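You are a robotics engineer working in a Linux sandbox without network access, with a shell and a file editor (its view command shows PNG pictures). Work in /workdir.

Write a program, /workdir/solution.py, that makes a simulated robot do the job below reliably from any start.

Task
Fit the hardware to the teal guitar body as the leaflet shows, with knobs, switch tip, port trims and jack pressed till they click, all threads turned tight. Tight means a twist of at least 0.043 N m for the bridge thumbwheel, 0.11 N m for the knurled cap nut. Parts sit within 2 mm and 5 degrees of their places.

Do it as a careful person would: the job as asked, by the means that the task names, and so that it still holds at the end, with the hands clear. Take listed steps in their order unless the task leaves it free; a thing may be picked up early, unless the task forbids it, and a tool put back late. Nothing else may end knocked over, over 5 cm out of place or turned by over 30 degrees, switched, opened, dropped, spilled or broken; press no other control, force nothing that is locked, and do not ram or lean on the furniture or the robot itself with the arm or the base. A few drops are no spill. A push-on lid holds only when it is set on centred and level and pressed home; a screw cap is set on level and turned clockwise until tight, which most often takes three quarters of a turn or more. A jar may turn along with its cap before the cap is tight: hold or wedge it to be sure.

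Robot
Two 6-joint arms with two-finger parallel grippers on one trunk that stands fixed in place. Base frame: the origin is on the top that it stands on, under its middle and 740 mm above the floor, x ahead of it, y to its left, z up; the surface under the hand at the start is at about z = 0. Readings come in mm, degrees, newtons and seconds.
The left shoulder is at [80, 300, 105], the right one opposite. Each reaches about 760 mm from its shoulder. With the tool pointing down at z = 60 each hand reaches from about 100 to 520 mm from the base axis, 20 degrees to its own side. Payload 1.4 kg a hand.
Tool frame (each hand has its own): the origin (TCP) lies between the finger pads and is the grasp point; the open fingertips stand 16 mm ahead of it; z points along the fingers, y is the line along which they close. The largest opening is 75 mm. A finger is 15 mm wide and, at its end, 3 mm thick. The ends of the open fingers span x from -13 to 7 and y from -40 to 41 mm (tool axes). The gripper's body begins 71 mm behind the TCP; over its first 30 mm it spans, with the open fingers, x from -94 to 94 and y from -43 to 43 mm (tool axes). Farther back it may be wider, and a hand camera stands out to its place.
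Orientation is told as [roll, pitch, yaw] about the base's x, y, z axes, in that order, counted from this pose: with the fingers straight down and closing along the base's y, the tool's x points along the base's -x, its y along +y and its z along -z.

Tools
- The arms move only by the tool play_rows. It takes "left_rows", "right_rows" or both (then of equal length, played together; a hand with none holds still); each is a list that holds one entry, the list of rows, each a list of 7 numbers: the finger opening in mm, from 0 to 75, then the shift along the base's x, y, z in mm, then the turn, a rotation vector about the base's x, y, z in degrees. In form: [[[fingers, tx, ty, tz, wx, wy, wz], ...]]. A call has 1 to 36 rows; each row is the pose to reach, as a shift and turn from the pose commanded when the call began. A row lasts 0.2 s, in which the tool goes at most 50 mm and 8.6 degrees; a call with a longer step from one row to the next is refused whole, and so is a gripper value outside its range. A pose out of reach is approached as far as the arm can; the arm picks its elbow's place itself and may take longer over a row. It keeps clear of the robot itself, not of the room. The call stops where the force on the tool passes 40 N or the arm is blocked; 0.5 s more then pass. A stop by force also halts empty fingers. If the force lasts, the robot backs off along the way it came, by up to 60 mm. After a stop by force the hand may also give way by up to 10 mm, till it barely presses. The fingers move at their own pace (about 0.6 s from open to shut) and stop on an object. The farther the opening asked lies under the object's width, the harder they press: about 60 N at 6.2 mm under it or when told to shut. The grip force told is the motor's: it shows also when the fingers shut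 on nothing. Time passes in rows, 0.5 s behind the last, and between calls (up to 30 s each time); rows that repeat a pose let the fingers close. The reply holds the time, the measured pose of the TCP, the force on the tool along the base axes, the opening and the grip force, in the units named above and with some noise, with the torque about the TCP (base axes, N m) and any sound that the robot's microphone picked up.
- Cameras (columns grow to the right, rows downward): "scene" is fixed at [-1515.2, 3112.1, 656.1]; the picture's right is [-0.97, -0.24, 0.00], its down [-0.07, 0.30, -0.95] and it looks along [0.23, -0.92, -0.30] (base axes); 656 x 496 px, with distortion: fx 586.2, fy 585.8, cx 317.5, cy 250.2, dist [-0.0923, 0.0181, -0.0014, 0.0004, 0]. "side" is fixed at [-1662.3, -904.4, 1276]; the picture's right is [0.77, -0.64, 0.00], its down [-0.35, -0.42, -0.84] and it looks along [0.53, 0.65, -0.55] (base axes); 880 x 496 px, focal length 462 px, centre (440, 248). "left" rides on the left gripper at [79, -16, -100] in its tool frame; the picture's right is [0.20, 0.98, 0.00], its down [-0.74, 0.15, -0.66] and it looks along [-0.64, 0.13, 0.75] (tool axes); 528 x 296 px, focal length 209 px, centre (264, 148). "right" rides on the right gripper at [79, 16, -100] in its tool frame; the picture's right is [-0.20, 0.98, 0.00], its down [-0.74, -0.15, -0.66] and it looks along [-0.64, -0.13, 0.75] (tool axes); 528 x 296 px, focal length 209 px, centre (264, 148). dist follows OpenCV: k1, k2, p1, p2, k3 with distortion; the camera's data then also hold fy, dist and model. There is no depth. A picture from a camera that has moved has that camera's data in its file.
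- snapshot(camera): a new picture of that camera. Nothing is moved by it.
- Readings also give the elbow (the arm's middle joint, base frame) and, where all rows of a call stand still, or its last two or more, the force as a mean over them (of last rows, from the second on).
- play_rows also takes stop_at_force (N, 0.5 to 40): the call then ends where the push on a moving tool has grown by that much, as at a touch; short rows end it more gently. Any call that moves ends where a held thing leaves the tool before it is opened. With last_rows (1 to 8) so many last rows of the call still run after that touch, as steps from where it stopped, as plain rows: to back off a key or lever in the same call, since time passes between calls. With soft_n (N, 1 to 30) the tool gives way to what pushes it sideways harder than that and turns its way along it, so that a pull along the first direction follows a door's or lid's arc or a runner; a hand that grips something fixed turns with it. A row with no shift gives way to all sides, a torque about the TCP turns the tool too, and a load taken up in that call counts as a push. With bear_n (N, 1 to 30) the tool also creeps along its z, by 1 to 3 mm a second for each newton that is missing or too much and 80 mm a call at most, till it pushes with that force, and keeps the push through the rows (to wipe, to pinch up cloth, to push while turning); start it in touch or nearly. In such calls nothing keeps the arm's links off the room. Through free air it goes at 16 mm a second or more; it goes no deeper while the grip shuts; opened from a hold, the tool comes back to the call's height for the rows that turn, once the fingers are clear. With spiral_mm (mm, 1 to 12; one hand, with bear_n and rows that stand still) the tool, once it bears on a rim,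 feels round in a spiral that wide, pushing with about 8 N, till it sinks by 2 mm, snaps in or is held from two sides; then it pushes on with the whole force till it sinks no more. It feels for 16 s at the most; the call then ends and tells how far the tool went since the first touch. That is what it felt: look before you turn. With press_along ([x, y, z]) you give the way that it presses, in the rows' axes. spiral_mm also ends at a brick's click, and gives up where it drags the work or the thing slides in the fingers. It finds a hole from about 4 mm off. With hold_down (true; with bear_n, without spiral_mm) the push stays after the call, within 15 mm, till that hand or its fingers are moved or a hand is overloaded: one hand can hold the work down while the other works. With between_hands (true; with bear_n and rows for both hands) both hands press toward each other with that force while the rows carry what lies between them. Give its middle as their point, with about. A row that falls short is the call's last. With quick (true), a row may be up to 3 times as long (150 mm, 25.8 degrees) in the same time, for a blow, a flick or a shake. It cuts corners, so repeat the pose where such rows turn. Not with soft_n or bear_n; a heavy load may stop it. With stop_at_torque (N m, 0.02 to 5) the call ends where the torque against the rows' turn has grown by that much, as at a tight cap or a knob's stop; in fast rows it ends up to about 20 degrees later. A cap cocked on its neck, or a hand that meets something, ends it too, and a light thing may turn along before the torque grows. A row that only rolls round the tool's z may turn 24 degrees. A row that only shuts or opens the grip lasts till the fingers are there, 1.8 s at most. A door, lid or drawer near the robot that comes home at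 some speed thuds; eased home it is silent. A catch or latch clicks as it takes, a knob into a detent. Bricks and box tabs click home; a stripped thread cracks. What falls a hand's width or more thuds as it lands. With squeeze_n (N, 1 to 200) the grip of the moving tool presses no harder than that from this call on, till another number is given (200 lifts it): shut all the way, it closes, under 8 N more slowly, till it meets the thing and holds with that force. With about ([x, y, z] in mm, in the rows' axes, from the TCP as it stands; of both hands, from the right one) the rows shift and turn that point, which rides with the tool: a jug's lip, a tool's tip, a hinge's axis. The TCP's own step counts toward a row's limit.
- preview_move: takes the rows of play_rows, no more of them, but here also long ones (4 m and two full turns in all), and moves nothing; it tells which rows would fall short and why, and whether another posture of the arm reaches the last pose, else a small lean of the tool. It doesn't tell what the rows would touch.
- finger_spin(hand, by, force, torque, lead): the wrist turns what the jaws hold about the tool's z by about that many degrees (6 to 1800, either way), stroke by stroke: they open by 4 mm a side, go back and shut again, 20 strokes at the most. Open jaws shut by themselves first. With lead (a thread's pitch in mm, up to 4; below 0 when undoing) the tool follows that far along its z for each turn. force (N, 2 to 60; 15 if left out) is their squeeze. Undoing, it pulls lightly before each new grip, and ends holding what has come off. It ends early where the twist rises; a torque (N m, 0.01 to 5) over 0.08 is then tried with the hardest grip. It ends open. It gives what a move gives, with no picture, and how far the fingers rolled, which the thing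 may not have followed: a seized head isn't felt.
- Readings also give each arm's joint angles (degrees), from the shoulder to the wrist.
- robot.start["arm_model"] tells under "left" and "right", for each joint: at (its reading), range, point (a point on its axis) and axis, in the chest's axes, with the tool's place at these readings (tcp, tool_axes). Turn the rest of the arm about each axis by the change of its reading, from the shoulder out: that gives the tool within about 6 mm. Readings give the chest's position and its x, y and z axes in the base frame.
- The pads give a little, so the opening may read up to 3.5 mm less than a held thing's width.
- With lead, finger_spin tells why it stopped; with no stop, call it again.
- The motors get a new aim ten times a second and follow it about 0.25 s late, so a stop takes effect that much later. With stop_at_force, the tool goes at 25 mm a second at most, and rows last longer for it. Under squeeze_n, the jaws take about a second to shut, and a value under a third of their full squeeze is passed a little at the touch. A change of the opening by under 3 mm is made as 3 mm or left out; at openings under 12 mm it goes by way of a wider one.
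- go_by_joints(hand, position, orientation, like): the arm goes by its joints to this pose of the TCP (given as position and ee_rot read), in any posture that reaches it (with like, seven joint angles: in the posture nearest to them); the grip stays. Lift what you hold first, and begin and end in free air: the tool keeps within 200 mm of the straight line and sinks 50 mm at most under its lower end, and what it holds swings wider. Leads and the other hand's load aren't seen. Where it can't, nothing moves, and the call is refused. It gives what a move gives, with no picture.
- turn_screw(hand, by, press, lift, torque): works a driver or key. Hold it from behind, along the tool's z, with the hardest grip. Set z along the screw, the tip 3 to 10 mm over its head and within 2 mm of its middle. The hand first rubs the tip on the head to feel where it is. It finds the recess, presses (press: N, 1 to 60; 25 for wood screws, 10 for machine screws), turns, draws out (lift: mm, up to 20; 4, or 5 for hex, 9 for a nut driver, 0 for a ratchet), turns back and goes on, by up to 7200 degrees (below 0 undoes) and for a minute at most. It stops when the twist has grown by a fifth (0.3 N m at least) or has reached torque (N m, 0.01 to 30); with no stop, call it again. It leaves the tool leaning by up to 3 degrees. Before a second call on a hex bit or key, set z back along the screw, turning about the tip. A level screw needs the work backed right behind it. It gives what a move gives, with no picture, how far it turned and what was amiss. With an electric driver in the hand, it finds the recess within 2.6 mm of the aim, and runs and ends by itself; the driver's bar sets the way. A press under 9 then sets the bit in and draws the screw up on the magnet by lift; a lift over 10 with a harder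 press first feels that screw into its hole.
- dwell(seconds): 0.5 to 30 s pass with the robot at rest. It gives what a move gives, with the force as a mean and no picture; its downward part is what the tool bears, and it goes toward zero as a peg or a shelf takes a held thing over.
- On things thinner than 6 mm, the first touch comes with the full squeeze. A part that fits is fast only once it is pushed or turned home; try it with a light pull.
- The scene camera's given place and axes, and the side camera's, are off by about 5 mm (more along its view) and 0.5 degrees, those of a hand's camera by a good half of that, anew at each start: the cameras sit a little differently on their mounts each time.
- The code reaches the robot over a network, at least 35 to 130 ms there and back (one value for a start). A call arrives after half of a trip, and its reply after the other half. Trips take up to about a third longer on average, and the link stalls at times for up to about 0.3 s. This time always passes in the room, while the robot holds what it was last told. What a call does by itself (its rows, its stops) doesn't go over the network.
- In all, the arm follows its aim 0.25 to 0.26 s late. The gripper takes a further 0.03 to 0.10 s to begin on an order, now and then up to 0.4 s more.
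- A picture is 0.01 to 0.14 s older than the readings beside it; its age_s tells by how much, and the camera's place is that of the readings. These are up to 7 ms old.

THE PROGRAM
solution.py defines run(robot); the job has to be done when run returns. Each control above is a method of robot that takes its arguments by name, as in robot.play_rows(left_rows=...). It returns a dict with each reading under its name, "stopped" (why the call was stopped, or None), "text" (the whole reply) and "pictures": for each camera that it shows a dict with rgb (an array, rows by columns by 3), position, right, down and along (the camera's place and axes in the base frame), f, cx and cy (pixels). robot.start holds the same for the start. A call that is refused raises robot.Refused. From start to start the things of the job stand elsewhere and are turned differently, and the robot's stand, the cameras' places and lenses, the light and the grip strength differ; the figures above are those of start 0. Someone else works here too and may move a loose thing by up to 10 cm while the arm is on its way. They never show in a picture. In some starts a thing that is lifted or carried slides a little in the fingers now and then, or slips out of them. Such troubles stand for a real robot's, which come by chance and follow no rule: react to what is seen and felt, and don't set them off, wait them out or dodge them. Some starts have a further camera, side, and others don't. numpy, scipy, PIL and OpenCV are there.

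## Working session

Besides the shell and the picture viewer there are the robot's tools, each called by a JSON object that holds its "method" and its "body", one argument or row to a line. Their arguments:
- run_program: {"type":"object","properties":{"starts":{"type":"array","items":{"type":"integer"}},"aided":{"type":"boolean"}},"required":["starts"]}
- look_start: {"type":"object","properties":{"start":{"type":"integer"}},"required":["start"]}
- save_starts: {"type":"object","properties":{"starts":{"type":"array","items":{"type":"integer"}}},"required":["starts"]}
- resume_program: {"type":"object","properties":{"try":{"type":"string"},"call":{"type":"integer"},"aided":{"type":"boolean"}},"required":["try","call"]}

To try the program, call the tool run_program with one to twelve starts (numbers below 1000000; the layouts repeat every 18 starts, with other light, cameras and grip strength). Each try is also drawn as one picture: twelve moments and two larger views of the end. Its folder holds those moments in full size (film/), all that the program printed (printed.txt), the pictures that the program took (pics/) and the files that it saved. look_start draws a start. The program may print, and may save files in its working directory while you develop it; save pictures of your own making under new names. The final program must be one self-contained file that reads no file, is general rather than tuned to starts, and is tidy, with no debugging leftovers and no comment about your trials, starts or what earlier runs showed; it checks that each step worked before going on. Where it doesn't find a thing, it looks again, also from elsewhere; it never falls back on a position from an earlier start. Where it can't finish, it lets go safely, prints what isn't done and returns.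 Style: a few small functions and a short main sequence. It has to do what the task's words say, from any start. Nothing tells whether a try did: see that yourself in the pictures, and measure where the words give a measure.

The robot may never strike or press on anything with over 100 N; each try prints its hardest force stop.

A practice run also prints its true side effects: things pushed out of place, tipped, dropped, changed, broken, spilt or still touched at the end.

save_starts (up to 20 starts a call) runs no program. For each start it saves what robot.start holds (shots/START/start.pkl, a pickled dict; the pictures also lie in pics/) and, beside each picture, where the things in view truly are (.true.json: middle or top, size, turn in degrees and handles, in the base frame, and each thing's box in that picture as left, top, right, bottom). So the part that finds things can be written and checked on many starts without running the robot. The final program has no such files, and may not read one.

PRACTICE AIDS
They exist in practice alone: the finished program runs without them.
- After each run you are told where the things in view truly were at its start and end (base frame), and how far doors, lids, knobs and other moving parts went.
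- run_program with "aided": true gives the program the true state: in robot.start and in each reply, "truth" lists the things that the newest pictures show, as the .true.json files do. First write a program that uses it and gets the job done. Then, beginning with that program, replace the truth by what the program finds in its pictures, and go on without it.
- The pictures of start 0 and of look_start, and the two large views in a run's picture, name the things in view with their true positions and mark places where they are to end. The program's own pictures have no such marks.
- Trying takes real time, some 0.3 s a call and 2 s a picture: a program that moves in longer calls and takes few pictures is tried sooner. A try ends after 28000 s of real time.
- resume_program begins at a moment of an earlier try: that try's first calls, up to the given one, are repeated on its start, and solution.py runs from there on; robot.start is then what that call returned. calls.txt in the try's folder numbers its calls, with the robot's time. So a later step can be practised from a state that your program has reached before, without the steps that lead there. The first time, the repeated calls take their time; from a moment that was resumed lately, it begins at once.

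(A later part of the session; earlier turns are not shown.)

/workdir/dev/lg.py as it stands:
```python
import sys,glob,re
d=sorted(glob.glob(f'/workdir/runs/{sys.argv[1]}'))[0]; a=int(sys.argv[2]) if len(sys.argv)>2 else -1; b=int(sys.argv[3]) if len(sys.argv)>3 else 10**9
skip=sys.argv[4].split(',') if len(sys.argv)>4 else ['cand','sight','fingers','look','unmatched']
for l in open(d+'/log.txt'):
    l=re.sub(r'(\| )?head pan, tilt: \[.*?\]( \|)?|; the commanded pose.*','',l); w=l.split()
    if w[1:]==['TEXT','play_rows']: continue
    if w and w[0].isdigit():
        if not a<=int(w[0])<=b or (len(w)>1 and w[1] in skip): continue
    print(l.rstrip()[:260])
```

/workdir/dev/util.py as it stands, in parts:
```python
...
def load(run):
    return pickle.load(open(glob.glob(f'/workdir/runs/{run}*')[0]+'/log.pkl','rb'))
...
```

View /workdir/tmp/v.png

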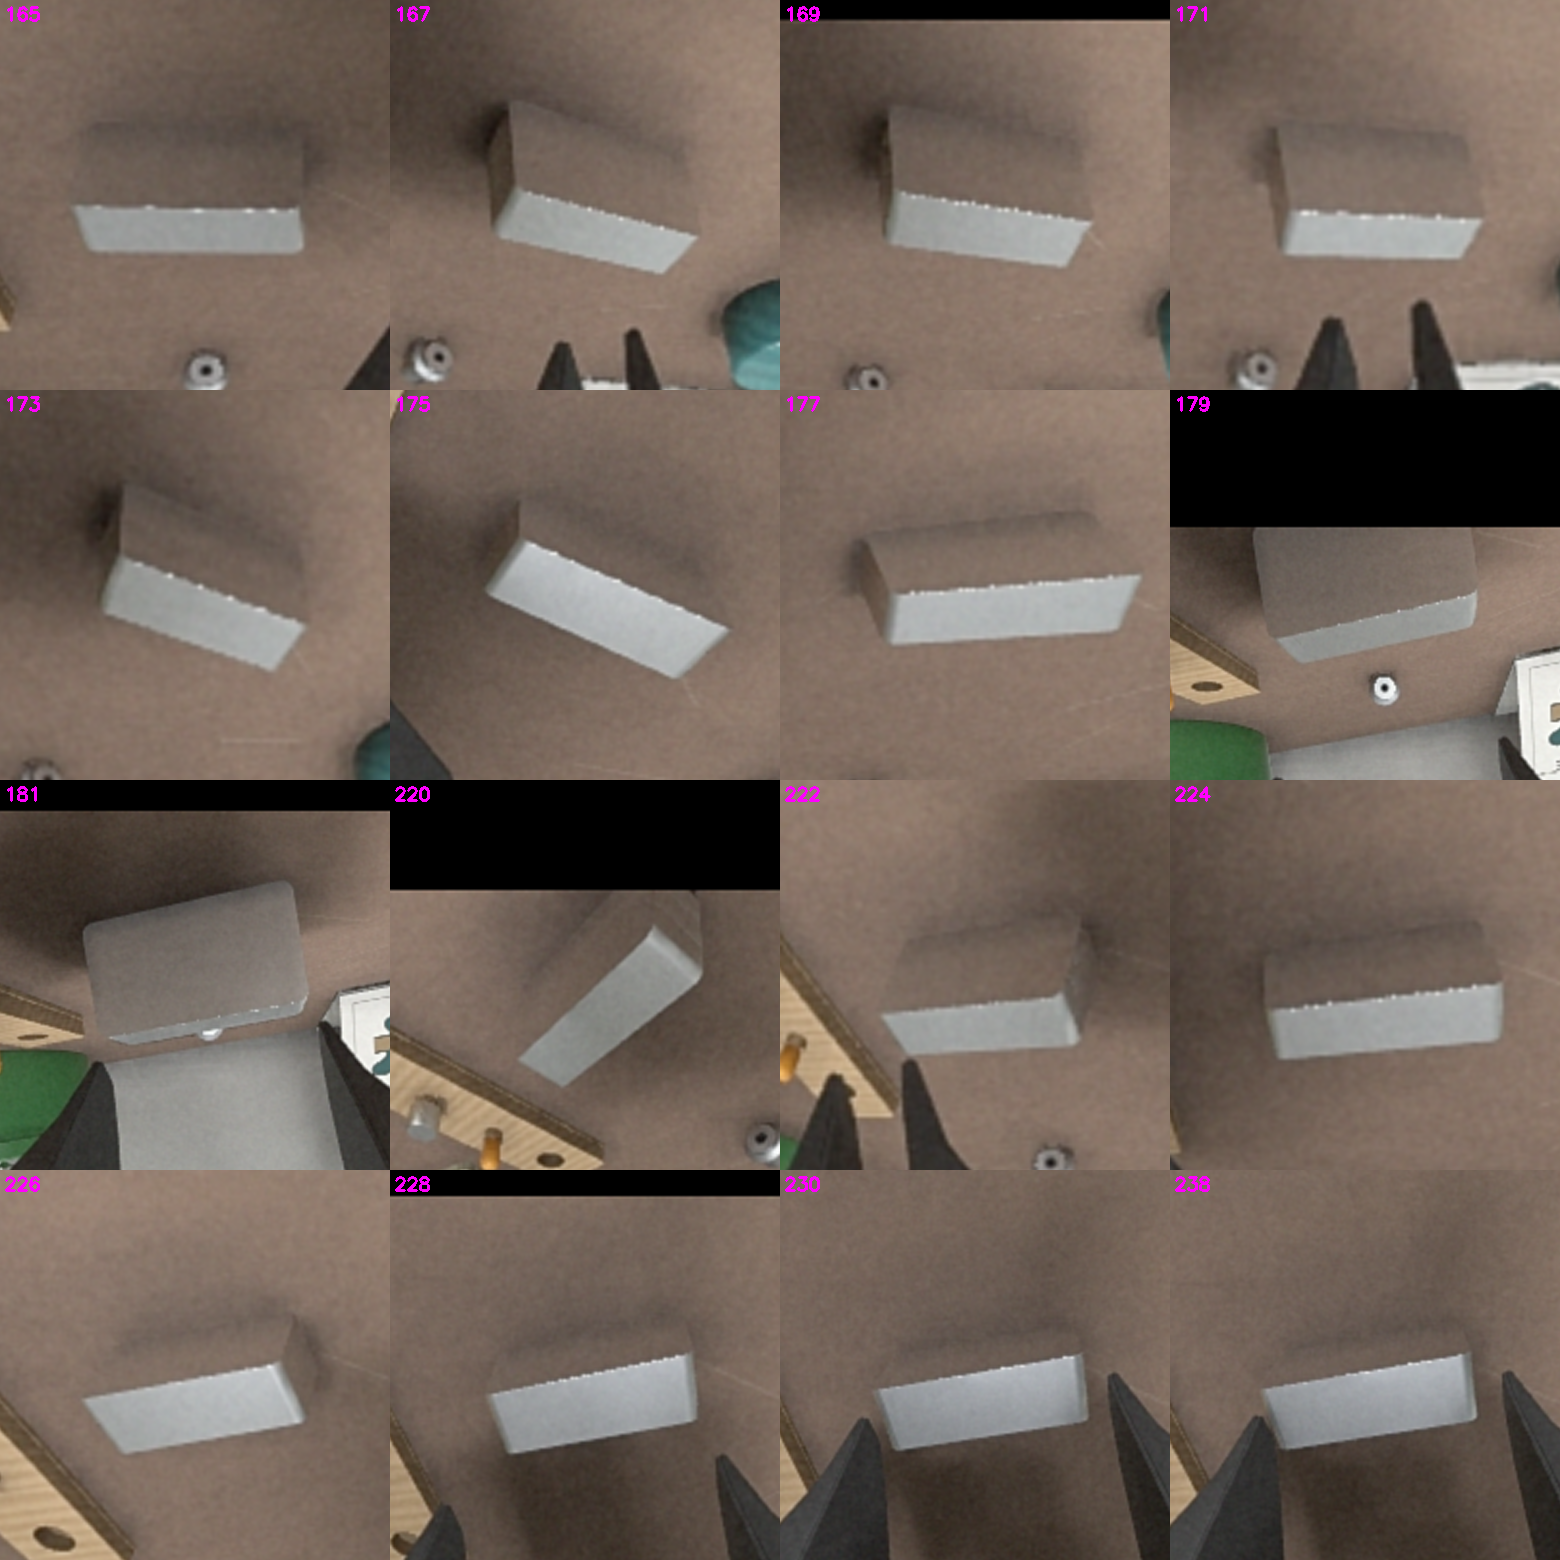

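```bash
cd /workdir; cat src/p3_vision.py
```

```text
# ------------------------------------------------------------------------------------ pictures

BENCH_HUE, TEAL_HUE, WOOD_HUE = np.array([(0.22, -0.19), (-0.48, -0.04), (0.2, -0.27)])


def log_colour(rgb):
    """Log brightness, redness and blueness."""
    red, green, blue = np.moveaxis(np.log(np.maximum(rgb, 0) + 6), -1, 0)
    return np.stack([(red + green) / 2, red - green, blue - green], -1)


def sample(image, pixels):
    pixels = (pixels - 0.5).astype(np.float32)
    return cv2.remap(image, pixels[..., 0], pixels[..., 1], cv2.INTER_LINEAR, borderMode=cv2.BORDER_REPLICATE)


def hull_of(pixels):
    return cv2.convexHull(pixels.astype(np.float32))[:, 0]


def within(polygon, pixels, margin):
    """Which pixels lie within margin of a convex polygon."""
    sides = np.roll(polygon, -1, 0) - polygon
    out = np.c_[sides[:, 1], -sides[:, 0]] / np.maximum(norm(sides), 1e-9)[:, None]
    return (pixels @ out.T - (polygon * out).sum(1) < margin).all(1)


def paint(image, pixels, value, margin=0):
    """Fills the convex hull of pixels, and a margin around it."""
    hull = ((hull_of(pixels.clip(-9000, 9000)) - 0.5) * 8).astype(np.int32)
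    cv2.fillConvexPoly(image, hull, value, shift=3)
    if margin:
        cv2.polylines(image, [hull], True, value, 2 * margin - 1, shift=3)


def clearness(inside, outside, tones):
    """From 0 to 1: how well a step in log colour passes for an edge of a tone."""
    contrast = inside - outside
    signed = (contrast * TONES[(outside[..., 1] < -0.2).astype(int), tones]).sum(-1)
    signed = np.where(tones == ANY, 0.7 * norm(contrast * (1, 1.5, 1.2)), signed)
    signed = np.where(tones == GOLD, np.maximum(signed, contrast @ GLARE), signed)
    return np.tanh(np.maximum(signed - 0.02, 0) / 0.14)


def solids_of(model):
    return [carry(T, piece.points) for shape, T in model for piece in shape if piece.solid]


class View:
    """A picture with its camera's pose in the world; hidden marks the pixels to leave out.

    Its methods take models: lists of (shape, pose) pairs, the upper ones first.
    """

    def __init__(self, picture, camera):
        self.camera = camera
        self.f, self.centre = picture['f'], np.array([picture['cx'], picture['cy']])
        rgb = picture['rgb']
        if picture.get('dist') is not None:
            lens, even = (np.array([[self.f, 0, picture['cx']], [0, fy, picture['cy']], [0, 0, 1]])
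                          for fy in (picture.get('fy', self.f), self.f))
            rgb = cv2.undistort(rgb, lens, np.array(picture['dist'], float), None, even)
        self.rgb = cv2.GaussianBlur(rgb.astype(np.float32), (0, 0), 0.5)
        self.size = np.array(rgb.shape[1::-1])
        self.hidden = np.zeros(rgb.shape[:2], np.uint8)
        self.colour, self.cast = log_colour(self.rgb), np.zeros(3)

    def balance(self, cast):
        """Takes out exposure and colour cast, by the bench top and the guitar's lacquer; gives the cast."""
        pixels = grid(np.arange(4, self.size[0], 6), np.arange(4, self.size[1], 6))
        ground = self.on_level(pixels, 20)[:, :2]
        near = (norm(ground - self.camera[:2, 3]) < 400) & (ground[:, 0] > 0) & (ground[:, 0] < 580)
        colours = self.at(self.colour, pixels[near & self.shows(pixels)])
        off = np.vstack([colours - (0, *BENCH_HUE), colours - (0, *TEAL_HUE)])
        for width in (0.2, 0.14, 0.1, 0.07):
            alike = off[norm(off[:, 1:] - cast[1:]) < width]
            if len(alike) > 60:
                cast = np.median(alike, 0)
        self.colour, self.cast = self.colour - np.float32(cast), cast
        return cast

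    def project(self, points):
        local = carry(inv(self.camera), points)
        return self.centre + self.f * local[..., :2] / np.maximum(local[..., 2:], 5)

    def depth(self, points):
        return carry(inv(self.camera), points)[..., 2]

    def on_level(self, pixels, z):
        """The points at height z that pixels show."""
        rays = raised_to((pixels - self.centre) / self.f, 1) @ self.camera[:3, :3].T
        return self.camera[:3, 3] + rays * (z - self.camera[2, 3]) / np.minimum(rays[..., 2:], -1e-3)

    def at(self, image, pixels):
        column, row = np.moveaxis(np.clip(pixels, 0, self.size - 1).astype(int), -1, 0)
        return image[row, column]

    def shows(self, pixels, border=3):
        return ((pixels > border) & (pixels < self.size - border)).all(-1) & (self.at(self.hidden, pixels) == 0)

    def shadow(self, model, margin):
        """The pixels that the solids of a model cover."""
        mask = np.zeros_like(self.hidden)
        for points in solids_of(model):
            if self.depth(points).max() > 5:
                paint(mask, self.project(points), 1, margin)
        return mask

    def behind(self, model, margin=2):
        """A copy of this view that leaves out what a model covers."""
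        other = copy.copy(self)
        other.hidden = self.hidden | self.shadow(model, margin)
        return other

    @cached_property
    def bare(self):
        """The pixels that show the bench top: those that look like the bench around them."""
        colour = cv2.GaussianBlur(self.colour, (0, 0), 0.6)
        off = colour - np.float32((0, *BENCH_HUE))
        bare = (norm(off[..., 1:]) < 0.09) & (off[..., 0] < 0.3) & (off[..., 0] > -1) & (self.hidden == 0)
        for width in (61, 41, 25):
            weight = cv2.erode(bare.astype(np.float32), None)[..., None] + 1e-4
            around = cv2.blur(off * weight, (width, width)) / cv2.blur(weight, (width, width))[..., None]
            around *= cv2.blur(weight, (width, width))[..., None] > 0.02
            odd = off - around
            bare = ((norm(odd[..., 1:] * (1, 0.8)) < 0.075) & (odd[..., 0] < 0.2) & (odd[..., 0] > -0.4)
                    & (norm(off[..., 1:]) < 0.16) & (self.hidden == 0))
        return bare

    def stands_out(self, model, plain):
        """How much less of a plain ground shows in a model's place than in a band around it."""
        inside = self.shadow(model, 0) > self.hidden
        band = self.shadow(model, 5) > self.shadow(model, 2) | self.hidden
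        return plain[band].sum() / max(band.sum(), 1) - plain[inside].sum() / max(inside.sum(), 1)

    def teal(self):
        return norm(self.colour[..., 1:] - TEAL_HUE) < 0.25

    def wood(self):
        return (norm(self.colour[..., 1:] - WOOD_HUE) < 0.11) & (self.colour[..., 0] < 0.8)

    def pine(self):
        return norm(self.colour[..., 1:] - COLOURS[BOARD][1:]) < 0.16

    def edges(self, model, spacing=1.6):
        """Points along the visible edges of a model: places, pixels, outward normals and tones."""
        found, nearer = [np.zeros((0, 8))], []
        for shape, T in model:
            eye = carry(inv(T), self.camera[:3, 3])
            for piece in sorted(shape, key=lambda p: (abs(eye[2] - p.points[:, 2].mean()), p.solid)):
                points = carry(T, piece.points)
                if not (piece.solid or eye[2] > piece.points[0, 2]) or self.depth(points).min() < 10:
                    continue
                pixels = self.project(points)
                order = cv2.convexHull(pixels.astype(np.float32), returnPoints=False).ravel()
                box = pixels.min(0), pixels.max(0)
                if len(order) < 3 or (box[0] > self.size).any() or (box[1] < 0).any():
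                    continue
                if piece.tone is not None:
                    rows = self.along(points[order], pixels[order], spacing, piece.tone)
                    for hull, least, most in nearer:
                        if (least < box[1]).all() and (most > box[0]).all():
                            rows = rows[~within(hull, rows[:, 3:5], 1.0)]
                    found.append(rows)
                if piece.solid:
                    nearer.append((pixels[order], *box))
        rows = np.vstack(found)
        rows = rows[self.shows(rows[:, 3:5])]
        return rows[:, :3], rows[:, 3:5], rows[:, 5:7], rows[:, 7].astype(int)

    def along(self, points, pixels, spacing, tone):
        sides = np.roll(pixels, -1, 0) - pixels
        ends = np.r_[0, np.cumsum(norm(sides))]
        at = np.linspace(0, ends[-1], int(np.clip(ends[-1] / spacing, 4, 300)), endpoint=False)
        side = np.searchsorted(ends, at, 'right').clip(1, len(sides)) - 1
        length = np.maximum(norm(sides)[side], 1e-9)[:, None]
        places = points[side] + (np.roll(points, -1, 0) - points)[side] * (at - ends[side])[:, None] / length
        return np.c_[places, self.project(places), sides[side, ::-1] * (1, -1) / length, np.full(len(at), tone)]

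    def nearest_edges(self, pixels, normals, tones, reach):
        """For each edge point, how far along its normal the picture's edge lies, and how clear it is."""
        steps = np.arange(-reach - 2, reach + 2.1, 0.5)
        line = pixels[:, None] + steps[:, None] * normals[:, None]
        aside = 0.6 * normals[:, None, ::-1] * (1, -1)
        profile = (sample(self.rgb, line + aside) + sample(self.rgb, line - aside)) / 2
        slope = norm(profile[:, 5:-3] - profile[:, 3:-5])
        colour = log_colour(profile) - self.cast
        clear = clearness(colour[:, 2:-6], colour[:, 6:-2], tones[:, None])[:, 1:-1]
        before, peak, after = slope[:, :-2], slope[:, 1:-1], slope[:, 2:]
        score = clear * (peak >= np.maximum(before, after)) * np.exp(-0.5 * (steps[5:-5] / reach) ** 2)
        best = np.arange(len(pixels)), score.argmax(1)
        between = 0.25 * (before - after)[best] / np.minimum((before - 2 * peak + after)[best], -1e-6)
        return steps[5:-5][best[1]] + between.clip(-0.3, 0.3), clear[best] * (score[best] > 0)


def moved(move, model):
    return [(shape, move @ T) for shape, T in model]


@dataclass
class Match:
    """move brings a model to where a picture shows it; support is the share of its edges found.

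    certainty is the inverse covariance of the camera's pose against the model, in the camera's axes.
    """
    move: np.ndarray
    support: float = 0.0
    count: int = 0
    certainty: np.ndarray = None


def fit(view, model, frame, spread, reaches=(4, 2.5, 1.5, 1.5), start=np.eye(4)):
    """Fits a model to a picture by its edges, beginning with the move start.

    spread tells how far it may lie off, as shifts along and turns about the axes of frame.
    """
    state, prior = np.r_[twist(inv(frame) @ start @ frame), 0], np.diag(1 / np.r_[spread, 0.15] ** 2)
    for reach in reaches:
        now = frame @ pose(state[:3], state[3:6])
        places, pixels, normals, tones = view.edges(moved(now @ inv(frame), model))
        if len(places) < 5:
            return Match(np.eye(4))
        offsets, clear = view.nearest_edges(pixels, normals, tones, reach)
        local = carry(inv(view.camera), places)
        pull = np.c_[normals, -(normals * local[:, :2]).sum(1) / local[:, 2]] * view.f / local[:, 2:]
        pull = pull @ view.camera[:3, :3].T
        slopes = np.c_[pull @ frame[:3, :3], np.radians(np.cross(places - now[:3, 3], pull) @ frame[:3, :3]),
                       np.ones(len(pull))]
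        change = np.zeros(7)
        for width in (reach / 2, reach / 3, reach / 4, reach / 4):
            misses = offsets - state[6] - slopes @ change
            weights = 3 * clear / (1 + (misses / width) ** 2) ** 2
            hold = slopes.T @ (slopes * weights[:, None])
            change += np.linalg.solve(hold + prior, slopes.T @ (weights * misses) - prior @ (state + change))
        state += change
    certainty = hold[:6, :6] - np.outer(hold[6, :6], hold[6, :6]) / (hold[6, 6] + prior[6, 6])
    lever = adjoint(inv(pose(now[:3, 3] - frame[:3, 3]) @ frame) @ view.camera)
    return Match(frame @ pose(state[:3], state[3:6]) @ inv(frame), np.mean(clear * (abs(misses) < 0.8)), len(places),
                 lever.T @ certainty @ lever)


def slide(view, model, pivot, reach):
    """Slides a model over the picture by up to reach pixels; gives the level move that fits best."""
    _, pixels, normals, tones = view.edges(model, spacing=2.5)
    if len(pixels) < 8:
        return np.eye(4)
    pick = slice(None, None, len(pixels) // 120 + 1)
    shifts = grid(*[np.linspace(-reach, reach, min(2 * reach + 1, 31))] * 2)
    at, out = pixels[pick] + shifts[:, None], 1.1 * normals[pick]
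    clear = clearness(sample(view.colour, at - out), sample(view.colour, at + out), tones[pick])
    scores = (clear * view.shows(at)).mean(1) * (1 - 0.1 * (norm(shifts) / reach) ** 2)
    pixel = np.median(pixels, 0)
    return pose(view.on_level(pixel + shifts[scores.argmax()], pivot[2]) - view.on_level(pixel, pivot[2]))
```

```bash
cd /workdir; for s in 126 128 129 133; do echo == $s; grep -n "switch tip" runs/034_start$s/log.txt | grep "PLAN\|TRY\|PROBE\|INSPECT" | cut -c1-170; a=$(grep "PLAN switch tip" runs/034_start$s/log.txt | head -1 | cut -d' ' -f1); b=$(grep "PLAN knob" runs/034_start$s/log.txt | head -1 | cut -d' ' -f1); awk -v a=$a -v b=$b '$1>=a && $1<=b && ($2=="press"||$2=="PRESSED"||$2=="TEXT"||$2=="WIGGLE"||$2=="TAP")' runs/034_start$s/log.txt | cut -c1-170; done; ls start0 start0/pics shots | head -40
```

```text
== 126
1012:935 PLAN switch tip right 0.00 True 0.00 0.00 [406.1 -492.4 19.9] 23 0.00 0.00
1048:959 PROBE switch tip -0.45 [0.55 -0.10 -0.83] [-1.00 2.34 8.55 -0.06 -0.12 -0.16] [0.40 -1.20 8.80]
1065:973 TRY switch tip 0 [0.00 0.00] [0.36 -0.35 3.88 0.43 -0.13 -0.09] 8.98 [1.40 1.50 8.70]
1074:981 INSPECT switch tip 0.93 32 1.46 [0.07 -0.12 1.34 1.43 -0.15 -0.00]
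975 press 7 -0.57 [0.43 -0.16] [0.90 -0.50 9.70] 0
976 TEXT play_rows heard: snap
976 press 12 -3.70 [1.03 -0.05] [-0.60 -0.20 5.10] 1
978 PRESSED 0.82 True
== 128
1117:952 PLAN switch tip right 25.2 True 10.0 10.00 [526.9 -358.9 19.7] 23 0.00 0.00
1148:977 PROBE switch tip -1.34 [-0.38 0.20 -0.91] [0.06 -3.73 7.66 0.21 -0.20 0.16] [-0.40 1.40 6.50]
1164:990 TRY switch tip 0 [0.00 0.00] [-0.17 -0.19 5.67 -0.01 -0.06 0.05] 8.95 [0.30 0.50 4.50]
1175:999 INSPECT switch tip 0.69 29 0.73 [-0.01 0.22 0.57 1.91 0.08 0.00]
992 press 7 -1.62 [-0.34 -0.54] [-0.20 1.40 5.30] 0
993 press 7 -2.20 [-0.12 -0.73] [-0.20 0.50 7.60] 0
994 TEXT play_rows heard: snap
994 press 12 -5.60 [-0.62 -0.66] [-0.80 -0.60 4.70] 1
996 PRESSED 0.64 True
== 129
1084:895 PLAN switch tip right 79.7 True 20.0 20.0 [431.3 -707.3 20.0] 23 0.00 0.00
1108:916 PROBE switch tip 0.09 [-0.02 0.27 -0.96] [-2.83 -1.55 9.09 -0.37 0.01 -0.29] [-1.40 0.30 4.70]
1128:931 TRY switch tip 0 [0.00 0.00] [-0.16 0.03 -0.75 -0.41 -0.00 0.36] 9.00 [-1.90 4.60 13.8]
1130:935 INSPECT switch tip 0.81 27 0.11 [-0.08 0.02 0.02 0.88 -0.58 -0.00]
929 TEXT play_rows heard: snap
== 133
1064:918 PLAN switch tip left 65.4 True 20.0 20.0 [423.8 -89.8 20.0] 23 0.00 0.00
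1093:944 PROBE switch tip 0.04 [-0.24 0.16 -0.96] [-1.95 -3.05 9.04 -0.24 -0.40 -0.28] [-0.90 2.80 5.90]
1110:957 TRY switch tip 0 [0.00 0.00] [0.04 -0.57 4.36 -0.45 -0.25 0.38] 9.00 [-2.10 3.20 8.30]
1120:966 INSPECT switch tip 0.77 23 -0.46 [0.04 -0.08 -0.60 1.58 -0.65 -0.00]
959 press 7 -1.57 [-0.49 1.24] [-2.10 1.90 6.30] 0
960 press 7 -3.50 [-0.43 0.96] [-0.90 1.00 6.80] 0
961 TEXT play_rows heard: snap
961 press 7 -4.76 [-0.39 1.08] [-1.40 1.20 5.50] 1
963 PRESSED 0.55 True
shots:
0
1
10
11
12
13
14
15
16
17
2
3
4
5
6
7
8
9

start0:
pics

start0/pics:
000_left.json
000_left.png
000_right.json
000_right.png
000_scene.json
000_scene.png
000_side.json
000_side.png
```

```bash
cd /workdir; cat > /tmp/tt.py <<'E'
import pickle,glob
for f in sorted(glob.glob('/workdir/runs/*/log.pkl')):
    try: base,log,d=pickle.load(open(f,'rb'))
    except Exception as e: continue
    tips=[(i+base,t) for i,(n,k,r) in enumerate(log) for t in (r.get('truth') or []) if t['name']=='amber switch tip' and 'centre' in t and 50<t['centre'][2]<62]
    if tips: print(f.split('/')[-2],tips[-1][0],{k:v for k,v in tips[-1][1].items() if k not in('box','name')})
E
timeout 250 python3 /tmp/tt.py | cut -c1-260 | tail -30
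```

```text
018_start31 1816 {'centre': [257.0, -303.0, 57.0], 'size': [10.0, 10.0, 17.0], 'yaw': -134.0, 'tilt': 0, 'foot_top_z': [48.0, 65.0]}
018_start32 1993 {'centre': [256.0, 97.0, 57.0], 'size': [10.0, 10.0, 17.0], 'yaw': 149.0, 'tilt': 0, 'foot_top_z': [48.0, 65.0]}
018_start33 1475 {'centre': [256.0, 196.0, 57.0], 'size': [10.0, 10.0, 17.0], 'yaw': 44.0, 'tilt': 0, 'foot_top_z': [48.0, 65.0]}
018_start34 1781 {'centre': [257.0, -304.0, 56.0], 'size': [10.0, 10.0, 17.0], 'yaw': -179.0, 'tilt': 0, 'foot_top_z': [48.0, 65.0]}
020_start37 1480 {'centre': [257.0, -103.0, 57.0], 'size': [10.0, 10.0, 17.0], 'yaw': -137.0, 'tilt': 0, 'foot_top_z': [49.0, 66.0]}
020_start38 1472 {'centre': [257.0, -4.0, 57.0], 'size': [10.0, 10.0, 17.0], 'yaw': -164.0, 'tilt': 0, 'foot_top_z': [48.0, 65.0]}
020_start39 1398 {'centre': [257.0, -304.0, 56.0], 'size': [10.0, 10.0, 17.0], 'yaw': -44.0, 'tilt': 0, 'foot_top_z': [48.0, 65.0]}
020_start40 1501 {'centre': [256.0, 196.0, 56.0], 'size': [10.0, 10.0, 17.0], 'yaw': -120.0, 'tilt': 0, 'foot_top_z': [48.0, 65.0]}
020_start41 1505 {'centre': [256.0, 197.0, 56.0], 'size': [10.0, 10.0, 17.0], 'yaw': -106.0, 'tilt': 0, 'foot_top_z': [48.0, 65.0]}
020_start42 1278 {'centre': [256.0, 297.0, 56.0], 'size': [10.0, 10.0, 17.0], 'yaw': -45.0, 'tilt': 0, 'foot_top_z': [48.0, 65.0]}
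020_start43 1579 {'centre': [257.0, 297.0, 56.0], 'size': [10.0, 10.0, 17.0], 'yaw': -30.0, 'tilt': 0, 'foot_top_z': [48.0, 65.0]}
020_start44 1868 {'centre': [256.0, -304.0, 56.0], 'size': [10.0, 10.0, 17.0], 'yaw': -165.0, 'tilt': 0, 'foot_top_z': [48.0, 65.0]}
020_start45 1462 {'centre': [256.0, 97.0, 56.0], 'size': [10.0, 10.0, 17.0], 'yaw': -165.0, 'tilt': 0, 'foot_top_z': [48.0, 65.0]}
020_start47 1383 {'centre': [255.0, -304.0, 57.0], 'size': [10.0, 10.0, 17.0], 'yaw': -46.0, 'tilt': 0, 'foot_top_z': [48.0, 65.0]}
020_start50 1488 {'centre': [256.0, 97.0, 56.0], 'size': [10.0, 10.0, 17.0], 'yaw': 150.0, 'tilt': 0, 'foot_top_z': [48.0, 65.0]}
020_start53 1423 {'centre': [257.0, 97.0, 56.0], 'size': [10.0, 10.0, 17.0], 'yaw': -30.0, 'tilt': 0, 'foot_top_z': [48.0, 65.0]}
026_start55 1572 {'centre': [256.0, -104.0, 58.0], 'size': [10.0, 10.0, 17.0], 'yaw': -149.0, 'tilt': 0, 'foot_top_z': [49.0, 66.0]}
026_start56 1578 {'centre': [258.0, -4.0, 57.0], 'size': [10.0, 10.0, 17.0], 'yaw': -160.0, 'tilt': 0, 'foot_top_z': [49.0, 66.0]}
026_start57 1814 {'centre': [256.0, -303.0, 57.0], 'size': [10.0, 10.0, 17.0], 'yaw': -45.0, 'tilt': 0, 'foot_top_z': [48.0, 65.0]}
026_start58 1616 {'centre': [257.0, 197.0, 56.0], 'size': [10.0, 10.0, 17.0], 'yaw': -120.0, 'tilt': 0, 'foot_top_z': [48.0, 65.0]}
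026_start59 1741 {'centre': [257.0, 196.0, 56.0], 'size': [10.0, 10.0, 17.0], 'yaw': -105.0, 'tilt': 0, 'foot_top_z': [48.0, 65.0]}
026_start60 1380 {'centre': [258.0, 297.0, 56.0], 'size': [10.0, 10.0, 17.0], 'yaw': -45.0, 'tilt': 0, 'foot_top_z': [48.0, 65.0]}
026_start61 1531 {'centre': [257.0, 296.0, 57.0], 'size': [10.0, 10.0, 17.0], 'yaw': -164.0, 'tilt': 0, 'foot_top_z': [48.0, 65.0]}
026_start62 1450 {'centre': [256.0, -304.0, 57.0], 'size': [10.0, 10.0, 17.0], 'yaw': -169.0, 'tilt': 0, 'foot_top_z': [49.0, 66.0]}
026_start63 1671 {'centre': [257.0, 97.0, 56.0], 'size': [10.0, 10.0, 17.0], 'yaw': -164.0, 'tilt': 0, 'foot_top_z': [48.0, 65.0]}
026_start64 1381 {'centre': [257.0, -303.0, 57.0], 'size': [10.0, 10.0, 17.0], 'yaw': -45.0, 'tilt': 0, 'foot_top_z': [49.0, 66.0]}
026_start65 1430 {'centre': [256.0, -303.0, 57.0], 'size': [10.0, 10.0, 17.0], 'yaw': -165.0, 'tilt': 0, 'foot_top_z': [48.0, 65.0]}
026_start90 1480 {'centre': [258.0, -103.0, 57.0], 'size': [10.0, 10.0, 17.0], 'yaw': 0.0, 'tilt': 0, 'foot_top_z': [48.0, 65.0]}
033_start118 413 {'centre': [272.0, -507.0, 52.0], 'size': [10.0, 10.0, 17.0], 'yaw': -57.0, 'tilt': 92, 'foot_top_z': [45.0, 58.0]}
033_start119 522 {'centre': [236.0, -465.0, 51.0], 'size': [10.0, 10.0, 17.0], 'yaw': 107.0, 'tilt': 89, 'foot_top_z': [44.0, 58.0]}
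```

```bash
cd /workdir; python3 dev/lg.py 034_start128 1195 1215 push,cand,fingers,load,line,judged,new,gone 2>&1 | cut -c1-200 | head -30; python3 dev/lg.py 034_start128 1215 1520 push,cand,sight,look,fingers,unmatched,load,line,judged,new,gone,focus,locate 2>&1 | cut -c1-200 | head -90
```

```text
1199 focus 0.35 1165 [-0.41 -0.39 -0.37 -0.02 -0.13 -0.06]
1200 unmatched knob 0.35 1140 0.74
1200 look right [60.4 8.16 115.6 25.1 18.1 21.0] [0.61 0.15] 0
1200 focus 0.36 1165 [0.22 -1.53 0.13 -0.08 -0.16 0.01]
1200 PROBE jack 0.49 [0.09 0.92 -0.39] [-3.67 1.56 21.5 0.22 -0.15 -0.11] [0.30 0.20 3.50]
1204 focus 0.35 1186 [1.13 -0.13 0.07 -0.05 -0.06 0.12]
1207 focus 0.35 1197 [0.14 0.25 0.10 0.17 0.14 -0.15]
1208 unmatched knob 0.33 1181 0.76
1208 look right [59.3 8.22 114.6 26.4 18.8 22.0] [0.59 0.14] 0
1208 focus 0.28 1191 [1.48 -0.57 0.20 -0.16 -0.19 -0.33]
1208 PRINT Mishap: the guitar body is not where it was.
1212 look right [-14.2 14.5 121.1 70.8 34.8 -57.4] [0.67 0.14] 0
1219 put down [272.2 -201.7 7.22] 80.5 [0.80 -0.10 -0.50]
1220 PLAN jack right 189.0 True 41.0 39.5 [272.5 -201.3 7.22] 35 80.5 0.00
1227 at grasp [-0.73 -0.56 -0.33 -0.16 -0.02 0.30]
1228 gripped 20.2 22 [0.60 -0.10 0.20]
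1243 PROBE jack 0.85 [0.53 0.75 -0.39] [-3.28 3.89 21.8 0.38 -0.04 -0.02] [0.50 -1.00 4.40]
1255 TRY jack 0 [0.00 0.00] [1.69 1.57 20.2 0.92 -0.25 -0.05] 21.2 [-1.40 -4.00 5.50]
1262 TRY jack 1 [-0.84 -0.78] [-0.33 1.05 21.3 0.40 -0.02 -0.11] 21.2 [0.80 0.10 5.00]
1271 TRY jack 2 [-0.73 -1.13] [-0.11 1.36 21.5 0.62 -0.30 0.08] 21.2 [-0.30 -0.10 4.80]
1281 TRY jack 3 [-0.71 -1.35] [0.13 1.15 21.4 0.69 -0.20 0.03] 21.2 [-1.00 1.00 4.70]
1287 TRY jack 4 [-0.73 -1.48] [-0.35 -0.73 21.4 0.22 0.02 0.04] 21.2 [-0.10 0.30 3.10]
1294 TRY jack 5 [-0.68 -1.36] [0.35 1.96 21.4 0.70 -0.16 0.00] 21.2 [-0.20 -2.10 4.30]
1306 PROBE jack 0.18 [0.53 0.75 -0.39] [-3.42 4.82 21.2 0.40 -0.15 -0.12] [-0.10 -2.00 4.50]
1315 TRY jack 6 [-0.74 -1.36] [0.70 0.90 21.1 0.71 -0.40 -0.23] 21.0 [0.40 -0.10 4.30]
1326 TRY jack 7 [-0.96 -1.61] [-0.47 0.84 21.3 0.62 0.01 0.07] 21.0 [-0.90 -0.10 3.50]
1332 TRY jack 8 [-0.91 -1.65] [-0.29 0.31 21.2 0.37 -0.28 -0.08] 21.0 [0.40 0.90 4.30]
1340 TRY jack 9 [-0.69 -1.84] [-0.26 0.37 21.2 0.47 -0.28 -0.06] 21.0 [0.80 -0.40 4.70]
1352 TRY jack 10 [-0.64 -1.87] [1.03 0.68 20.9 1.02 -0.24 -0.20] 21.0 [0.50 -0.50 4.10]
1362 TRY jack 11 [-0.71 -1.89] [-0.41 1.52 21.3 0.70 -0.31 -0.02] 21.0 [0.20 -0.30 7.00]
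1372 PROBE jack 0.20 [0.53 0.76 -0.38] [-2.73 5.49 21.2 0.87 -0.38 0.26] [-0.80 -3.10 4.40]
1380 TRY jack 12 [-1.37 -2.19] [-0.40 0.60 20.9 0.90 -0.47 0.12] 21.0 [-0.60 0.20 4.30]
1391 TRY jack 13 [-1.36 -2.20] [-0.08 1.70 20.8 0.89 0.00 -0.40] 21.0 [-1.00 -1.60 5.00]
1398 TRY jack 14 [-1.38 -2.21] [-0.48 0.58 21.1 1.08 -0.26 -0.09] 21.0 [0.50 -0.20 4.20]
1410 TRY jack 15 [-1.52 -2.42] [0.34 1.60 21.0 0.94 -0.28 -0.09] 21.0 [-0.20 1.60 4.10]
1420 TRY jack 16 [-1.57 -2.43] [-0.67 0.26 21.1 0.68 -0.09 -0.24] 21.0 [0.40 -0.50 3.70]
1431 TRY jack 17 [-1.21 -2.40] [-0.35 -0.10 21.0 0.92 -0.42 0.03] 21.0 [-0.20 -0.40 3.80]
1431 PRINT Mishap: the jack did not go in.
1441 put down [240.0 -201.2 7.22] 80.5 [5.50 -0.80 7.40]
1442 PLAN jack right 136.3 True 47.0 33.5 [240.0 -201.0 7.22] 35 80.5 0.00
1449 at grasp [0.10 -0.35 -0.75 -0.01 -0.06 -0.05]
1450 gripped 20.2 22 [-0.70 0.30 1.00]
1465 PROBE jack 2.11 [-0.01 0.08 -1.00] [0.41 -3.87 23.1 -0.11 -0.47 0.21] [-0.20 0.40 3.60]
1486 TRY jack 0 [0.00 0.00] [0.81 -0.21 4.54 -0.21 -0.71 0.29] 21.1 [-1.50 0.70 4.00]
1490 INSPECT jack 0.53 103 1.79 [0.09 -0.14 1.70 -0.04 0.47 0.01]
1490 TAP jack left 0.00
1507 press 7 -0.70 [0.31 0.43] [1.10 -0.50 10.2] 0
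1508 press 12 -1.20 [0.17 0.50] [2.20 -1.30 16.9] 0
1509 TEXT play_rows heard: snap
1509 press 17 -2.36 [0.63 0.25] [-0.50 1.70 17.0] 1
1512 INSPECT jack 0.90 94 0.38 [0.07 -0.11 0.02 0.27 1.90 0.01]
1512 PLAN large port trim left 33.9 True 10.00 10.0 [432.3 440.7 0.11] 52 0.00 0.00
1518 at grasp [0.13 0.68 0.88 0.30 0.03 -0.15]
1519 gripped 37.1 39 [-0.40 -0.60 0.00]
```

```bash
cd /workdir; python3 dev/lg.py 034_start133 1380 1440 push,cand,look,fingers,load,line,judged,locate 2>&1 | cut -c1-200 | grep -v "sight [^s]" | head -60; grep "new small port\|gone small port" runs/034_start133/log.txt
```

```text
1384 press 7 -1.25 [-0.49 0.65] [2.30 1.40 7.40] 0
1385 press 12 -1.89 [-0.67 0.25] [-2.00 -0.20 9.10] 0
1386 press 17 -3.04 [-1.18 0.40] [-2.90 0.20 13.3] 0
1387 TEXT play_rows heard: snap
1387 press 22 -4.30 [-1.12 0.49] [-2.00 0.70 16.9] 1
1390 focus 0.68 1769 [0.10 -1.13 -0.01 -0.10 0.04 -0.03]
1390 INSPECT small port trim 0.83 107 -0.19 [-0.56 -0.61 -1.03 2.84 -1.47 0.01]
1390 PLAN small port trim left 268.6 False 47.0 47.0 [528.4 779.2 0.02] 44 0.00 0.00
1392 sight small port trim 0.70 158 2.82 [1.56 2.35 -0.23 0.09 -0.17 0.85]
1394 focus 0.42 133 [4.46 4.57 0.46 -0.00 0.00 0.03]
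1395 PRINT Mishap: the left hand is held up.
1395 PLAN small port trim left 269.0 False 47.0 47.0 [528.4 779.4 0.01] 44 0.00 0.00
1397 unmatched small port trim 0.15 150 0.27
1397 PRINT Mishap: the small port trim is gone.
1399 new small port trim [529.5 779.0] 0.89 0.49
1399 sight small port trim 0.62 69 0.14 [0.64 0.39 -0.50 -0.13 0.04 0.23]
1399 PLAN small port trim left 269.8 False 47.0 47.0 [529.4 778.8 -0.00] 44 0.00 0.00
1401 sight small port trim 0.67 157 2.03 [-0.60 2.71 -0.49 0.14 -0.08 0.29]
1403 focus 0.51 139 [0.57 1.13 -0.09 0.01 0.00 0.01]
1406 at grasp [-0.47 -0.29 0.49 0.04 0.10 -0.07]
1407 gripped 29.4 31 [3.50 3.90 1.20]
1418 put down [240.0 36.0 0.00] 0.00 [-0.10 -0.50 -0.80]
1419 PLAN small port trim left 0.00 True 0.00 0.00 [239.0 34.1 0.00] 44 0.00 0.00
1421 sight small port trim 0.84 120 0.56 [0.56 -1.18 -0.97 0.05 -0.07 0.20]
1423 focus 0.87 149 [0.62 0.23 0.01 0.01 0.01 0.06]
1424 at grasp [0.39 0.40 -0.38 -0.00 0.04 0.06]
1425 gripped 29.4 31 [-0.10 -2.50 0.50]
1429 sight small port trim 0.75 1324 2.31 [-0.18 0.24 0.06 -0.13 -0.08 -0.12]
1430 focus 0.75 1328 [-0.12 -0.01 0.15 -0.10 -0.06 -0.09]
1432 focus 0.70 1324 [0.23 -0.82 0.09 -0.08 -0.20 -0.16]
1435 focus 0.71 1326 [-0.35 -0.62 0.06 -0.06 0.04 -0.05]
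15 new small port trim [529.4 774.8] 0.75 0.67
20 new small port trim [251.8 856.3] 0.17 0.56
1399 new small port trim [529.5 779.0] 0.89 0.49
```

```bash
cd /workdir; ls dev/x*.py; cat dev/x8.py; cat dev/x6.py 2>/dev/null | head -60; python3 - <<'E'
import glob,re
for f in sorted(glob.glob('/workdir/runs/03[24]_*/log.txt')+glob.glob('/workdir/runs/029_*/log.txt')):
    out=[];cur=None
    for l in open(f):
        w=l.split()
        if len(w)>2 and w[1]=='PLAN' and w[2]=='jack': cur=[w[4],w[5],w[7],None,0]; out.append(cur)
        if len(w)>2 and w[1]=='PROBE' and w[2]=='jack': cur[3]=w[6].strip(']')
        if len(w)>2 and w[1]=='TRY' and w[2]=='jack': cur[4]+=1
    print(f.split('/')[-2],[c for c in out if c[1]=='True'])
E
```

```text
dev/x1.py
dev/x2.py
dev/x3.py
dev/x4.py
dev/x5.py
dev/x6.py
dev/x7.py
dev/x8.py
import random as _rnd
_DONE, _R = set(), _rnd.Random()
_arrive = Fitting.arrive


def _truth(tag, kind):
    for n, k, r in _LOG[::-1][:30]:
        ts = [t for t in r.get('truth') or [] if kind.name in t['name'] and 'centre' in t]
        if ts: return note('TRUTH', tag, kind.name, [(t['centre'], t.get('tilt'), t.get('yaw')) for t in ts])


def _inject(self):
    kind = self.seat.kind
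    if kind in _DONE or kind is PANEL: return _arrive(self)
    _DONE.add(kind)
    arm, cell = self.arm, self.cell
    terrain = cell.terrain(arm)
    hold, widths = arm.load.hold[None], np.array([arm.load.width])
    if kind is JACK:
        board = cell.scene.find(BOARD)[0].pose
        parts = np.concatenate([turned(board @ flat(0, y, 20), 24) @ arm.load.rest.pose for y in (100, 110)])
        costs = costs_of(arm, terrain, parts, hold, widths, [9])[:, 0]
        if costs.min() >= NO_WAY: return _arrive(self)
        tool = parts[costs.argmin()] @ inv(arm.load.hold)
    else:
        spots = free_spots(cell, terrain, 60)
        spots = spots[(spots[:, 0] > 230) & (spots[:, 0] < 420)]
        tools = np.array([aimed((*s[:2], 42), h, t) for s in spots for h in range(0, 360, 30) for t in (58, -52)])
        costs = costs_of(arm, terrain, tools, np.eye(4)[None], widths, [9])[:, 0] - 8 * tilt_of(tools @ arm.load.hold)
        if costs.min() >= NO_WAY / 2: return _arrive(self)
        tool = tools[costs.argmin()]
    cell.travel(arm, arm.above(arm.gauge.joints_for(tool), 30))
    cell.look(arm)
    arm.reach(tool)
    note('DROP', kind.name, 'way', carry(inv(cell.body.pose), arm.part[:3, 3]), arm.part[:3, 3], tilt_of(arm.part))
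    arm.grip(opened(arm.load.width, 9), squeeze_n=200)
    arm.play([(0, 0, 15, 0, 0, 0), (0, 0, 35, 0, 0, 0), (0, 0, 50, 0, 0, 0)])
    arm.grip(0)
    raise Trouble('injected slip')


Fitting.arrive = _inject
_hunt = Cell.hunt


def _hunted(self, kind, around, seats):
    _hunt(self, kind, around, seats)
    _truth('after', kind)


Cell.hunt = _hunted
_play = Arm.play


def _capped(self, *a, **k):
    if len(_LOG) > 560: raise KeyError('call cap')
    return _play(self, *a, **k)


Arm.play = _capped


def trial(robot):
    cell = Cell(robot)
    cell.survey()
    _R.seed(round(float(cell.body.pose[1, 3]), 3))
    kinds = _R.choice([(NUT, JACK), (PANEL, TIP, KNOB)])
    for kind in kinds:
        seat = [s for s in SEATS if s.kind is kind][0]
        try:
            if kind is NUT: bring(cell, seat)
            elif not fit_part(cell, seat): print('unconfirmed', seat.kind.name)
        except Trouble as t:
            print('FAILED', t)
            for arm in cell.arms: free_hand(cell, arm)
        checkpoint(cell, seat.kind.name)
import random as _rnd
_LARGE = [BLACK, SILVER, RING, TAILPIECE, BRIDGE, PANEL, JACK, LARGE_TRIM, SMALL_TRIM]
_DONE, _R = set(), _rnd.Random()
_arrive = Fitting.arrive


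def _truth(tag, kind, where):
    names = {'black pickup': 'black pickup', 'silver pickup': 'silver pickup', 'bridge': 'gold bridge'}
    for n, k, r in _LOG[::-1][:30]:
        ts = [t for t in r.get('truth') or [] if names.get(kind.name, kind.name) in t['name'] and 'centre' in t and norm(np.subtract(t['centre'][:2], where[:2])) < 120]
        if ts: return note('TRUTH', tag, kind.name, [(t['centre'], t.get('tilt'), t.get('yaw')) for t in ts])


def _inject(self):
    if self.seat in _DONE or self.seat.kind not in _LARGE: return _arrive(self)
    _DONE.add(self.seat)
    arm, cell = self.arm, self.cell
    luck = _R.random()
    if luck > 0.85:
        arm.rise(-_R.uniform(0, 25))
        steps, mode = [np.zeros(6)] * 3, 'lift'
    elif luck < 0.3:
        _arrive(self)
        arm.reach(self.tool_at((_R.uniform(-2.5, 2.5), _R.uniform(-2.5, 2.5), self.seat.entry + _R.uniform(3, 22))))
        steps, mode = [np.zeros(6)] * 3, 'seat'
    else:
        for other in cell.arms:
            if other is not arm: cell.park(other)
        cell.parked.discard(arm); arm.correction = np.eye(4)
        path = arm.path_to(cell.terrain(arm), arm.above(arm.gauge.joints_for(self.tool_at((0, 0, self.seat.entry))), 30))
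        xy = carry(inv(cell.body.pose), (arm.gauge.frames(path)[-1] @ arm.load.hold)[:, :3, 3])[:, :2]
        inside = within(hull_of(OUTLINE), xy, 25)
        s = np.r_[0, np.cumsum(norm(np.diff(xy, axis=0)))]
        at = _R.uniform(s[inside.argmax()], s[-1] - 10)
        k = max(int(np.searchsorted(s, at - 15)), 3)
        arm.follow(path[:k + 1])
        steps, mode = arm.steps_by(path[np.searchsorted(s, s[k] + np.array([8, 20, 32])).clip(0, 79)]), 'way'
        steps = [st * min(1, 7 * (i + 1) / max(norm(st[3:]), 1e-6), 30 * (i + 1) / max(norm(st[:3]), 1e-6)) for i, st in enumerate(steps)]
    note('DROP', self.seat.kind.name, mode, carry(inv(cell.body.pose), arm.part[:3, 3]), arm.part[:3, 3])
    _STATE['drop'] = self.seat.kind, arm.part[:3, 3]
    arm.opening = opened(arm.load.width, 7)
    arm.play(steps, squeeze_n=200)
    arm.play([(0, 0, 12, 0, 0, 0), (0, 0, 25, 0, 0, 0)])
    arm.grip(0)
    raise Trouble('injected slip')


Fitting.arrive = _inject
_hunt = Cell.hunt


def _hunted(self, kind, around, seats):
    _hunt(self, kind, around, seats)
    _truth('after', kind, around[:3, 3])


Cell.hunt = _hunted


def trial(robot):
029_start102 [['129.2', 'True', '41.5', '-0.99', 1]]
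029_start103 [['127.3', 'True', '41.5', None, 0], ['127.2', 'True', '41.5', '-0.99', 1]]
029_start104 [['115.1', 'True', '41.5', '-0.99', 1]]
029_start105 [['118.5', 'True', '41.5', '-0.99', 18], ['118.4', 'True', '41.5', '-0.99', 1]]
029_start106 [['125.9', 'True', '41.5', '-0.99', 1]]
029_start107 [['112.8', 'True', '41.5', '-0.99', 1]]
029_start108 [['134.9', 'True', '41.5', '-0.99', 2]]
029_start109 [['161.9', 'True', '33.5', '-1.00', 18], ['161.4', 'True', '33.5', '-1.00', 1]]
029_start110 [['192.1', 'True', '39.5', '-0.38', 9]]
029_start111 [['130.1', 'True', '41.5', '-0.99', 2]]
029_start112 [['115.7', 'True', '41.5', '-0.99', 1]]
029_start113 [['123.8', 'True', '41.5', '-0.99', 18], ['123.7', 'True', '41.5', '-0.99', 18], ['123.7', 'True', '41.5', '-0.99', 4]]
032_start114 [['128.8', 'True', '41.5', '-0.99', 1]]
032_start115 [['133.7', 'True', '41.5', '-0.99', 1]]
032_start116 [['137.2', 'True', '41.5', '-0.99', 1]]
032_start117 [['112.5', 'True', '41.5', None, 0], ['112.5', 'True', '41.5', '-0.99', 1]]
032_start118 [['122.7', 'True', '41.5', '-0.99', 2]]
032_start119 [['128.4', 'True', '41.5', '-0.99', 1]]
032_start120 [['127.5', 'True', '41.5', '-0.99', 1]]
032_start121 [['127.2', 'True', '41.5', '-0.99', 1]]
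032_start122 [['112.8', 'True', '41.5', '-0.99', 18], ['118.9', 'True', '41.5', '-0.99', 18], ['119.8', 'True', '41.5', '-0.99', 1]]
032_start123 [['118.5', 'True', '41.5', None, 0]]
032_start124 [['126.3', 'True', '41.5', '-0.99', 1]]
032_start125 [['112.6', 'True', '41.5', '-0.99', 2]]
034_start126 [['137.2', 'True', '41.5', '-0.99', 2]]
034_start127 []
034_start128 [['196.2', 'True', '39.5', '-0.39', 0], ['189.0', 'True', '39.5', '-0.38', 18], ['136.3', 'True', '33.5', '-1.00', 1]]
034_start129 [['130.6', 'True', '41.5', '-0.99', 1]]
034_start130 [['116.1', 'True', '41.5', '-0.98', 2]]
034_start131 [['127.7', 'True', '41.5', '-0.99', 1]]
034_start132 [['128.2', 'True', '41.5', '-0.99', 1]]
034_start133 [['136.8', 'True', '41.5', '-0.98', 1]]
034_start134 [['136.8', 'True', '41.5', '-0.99', 1]]
034_start135 [['112.5', 'True', '41.5', '-0.99', 1]]
034_start136 [['128.4', 'True', '37.5', '-0.99', 1]]
034_start137 [['128.6', 'True', '41.5', '-0.99', 2]]
```

```bash
cd /workdir; python3 - <<'E'
import glob,re,collections,numpy as np
rows=[]
for f in sorted(glob.glob('/workdir/runs/03[24]_*/log.txt')+glob.glob('/workdir/runs/029_*/log.txt')):
    cur=None
    for l in open(f):
        m=re.match(r'(\d+) PLAN ([a-z ]+) (left|right) (\S+) (True|False) (\S+) (\S+)',l)
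        if m: cur=dict(run=f.split('/')[-2],kind=m[2],cost=float(m[4]),lean=float(m[7]),z=None,n=0); rows.append(cur)
        m=re.match(r'\d+ PROBE [a-z ]+ \S+ \[\S+ \S+ (\S+)\]',l)
        if m and cur: cur['z']=-float(m[1])
        if ' TRY ' in l and cur: cur['n']+=1
rows=[r for r in rows if r['z']]
for lo,hi in((0,0.45),(0.45,0.55),(0.55,0.65),(0.65,0.75),(0.75,0.9),(0.9,1.01)):
    s=[r for r in rows if lo<=r['z']<hi]; print(lo,hi,len(s),np.mean([r['n'] for r in s]).round(2) if s else '', sum(r['n']>5 for r in s))
for r in rows:
    if r['z']<0.6 or r['n']>5: print(r)
E
```

```text
Traceback (most recent call last):
  File "<stdin>", line 7, in <module>
ValueError: could not convert string to float: '[279.9'
```

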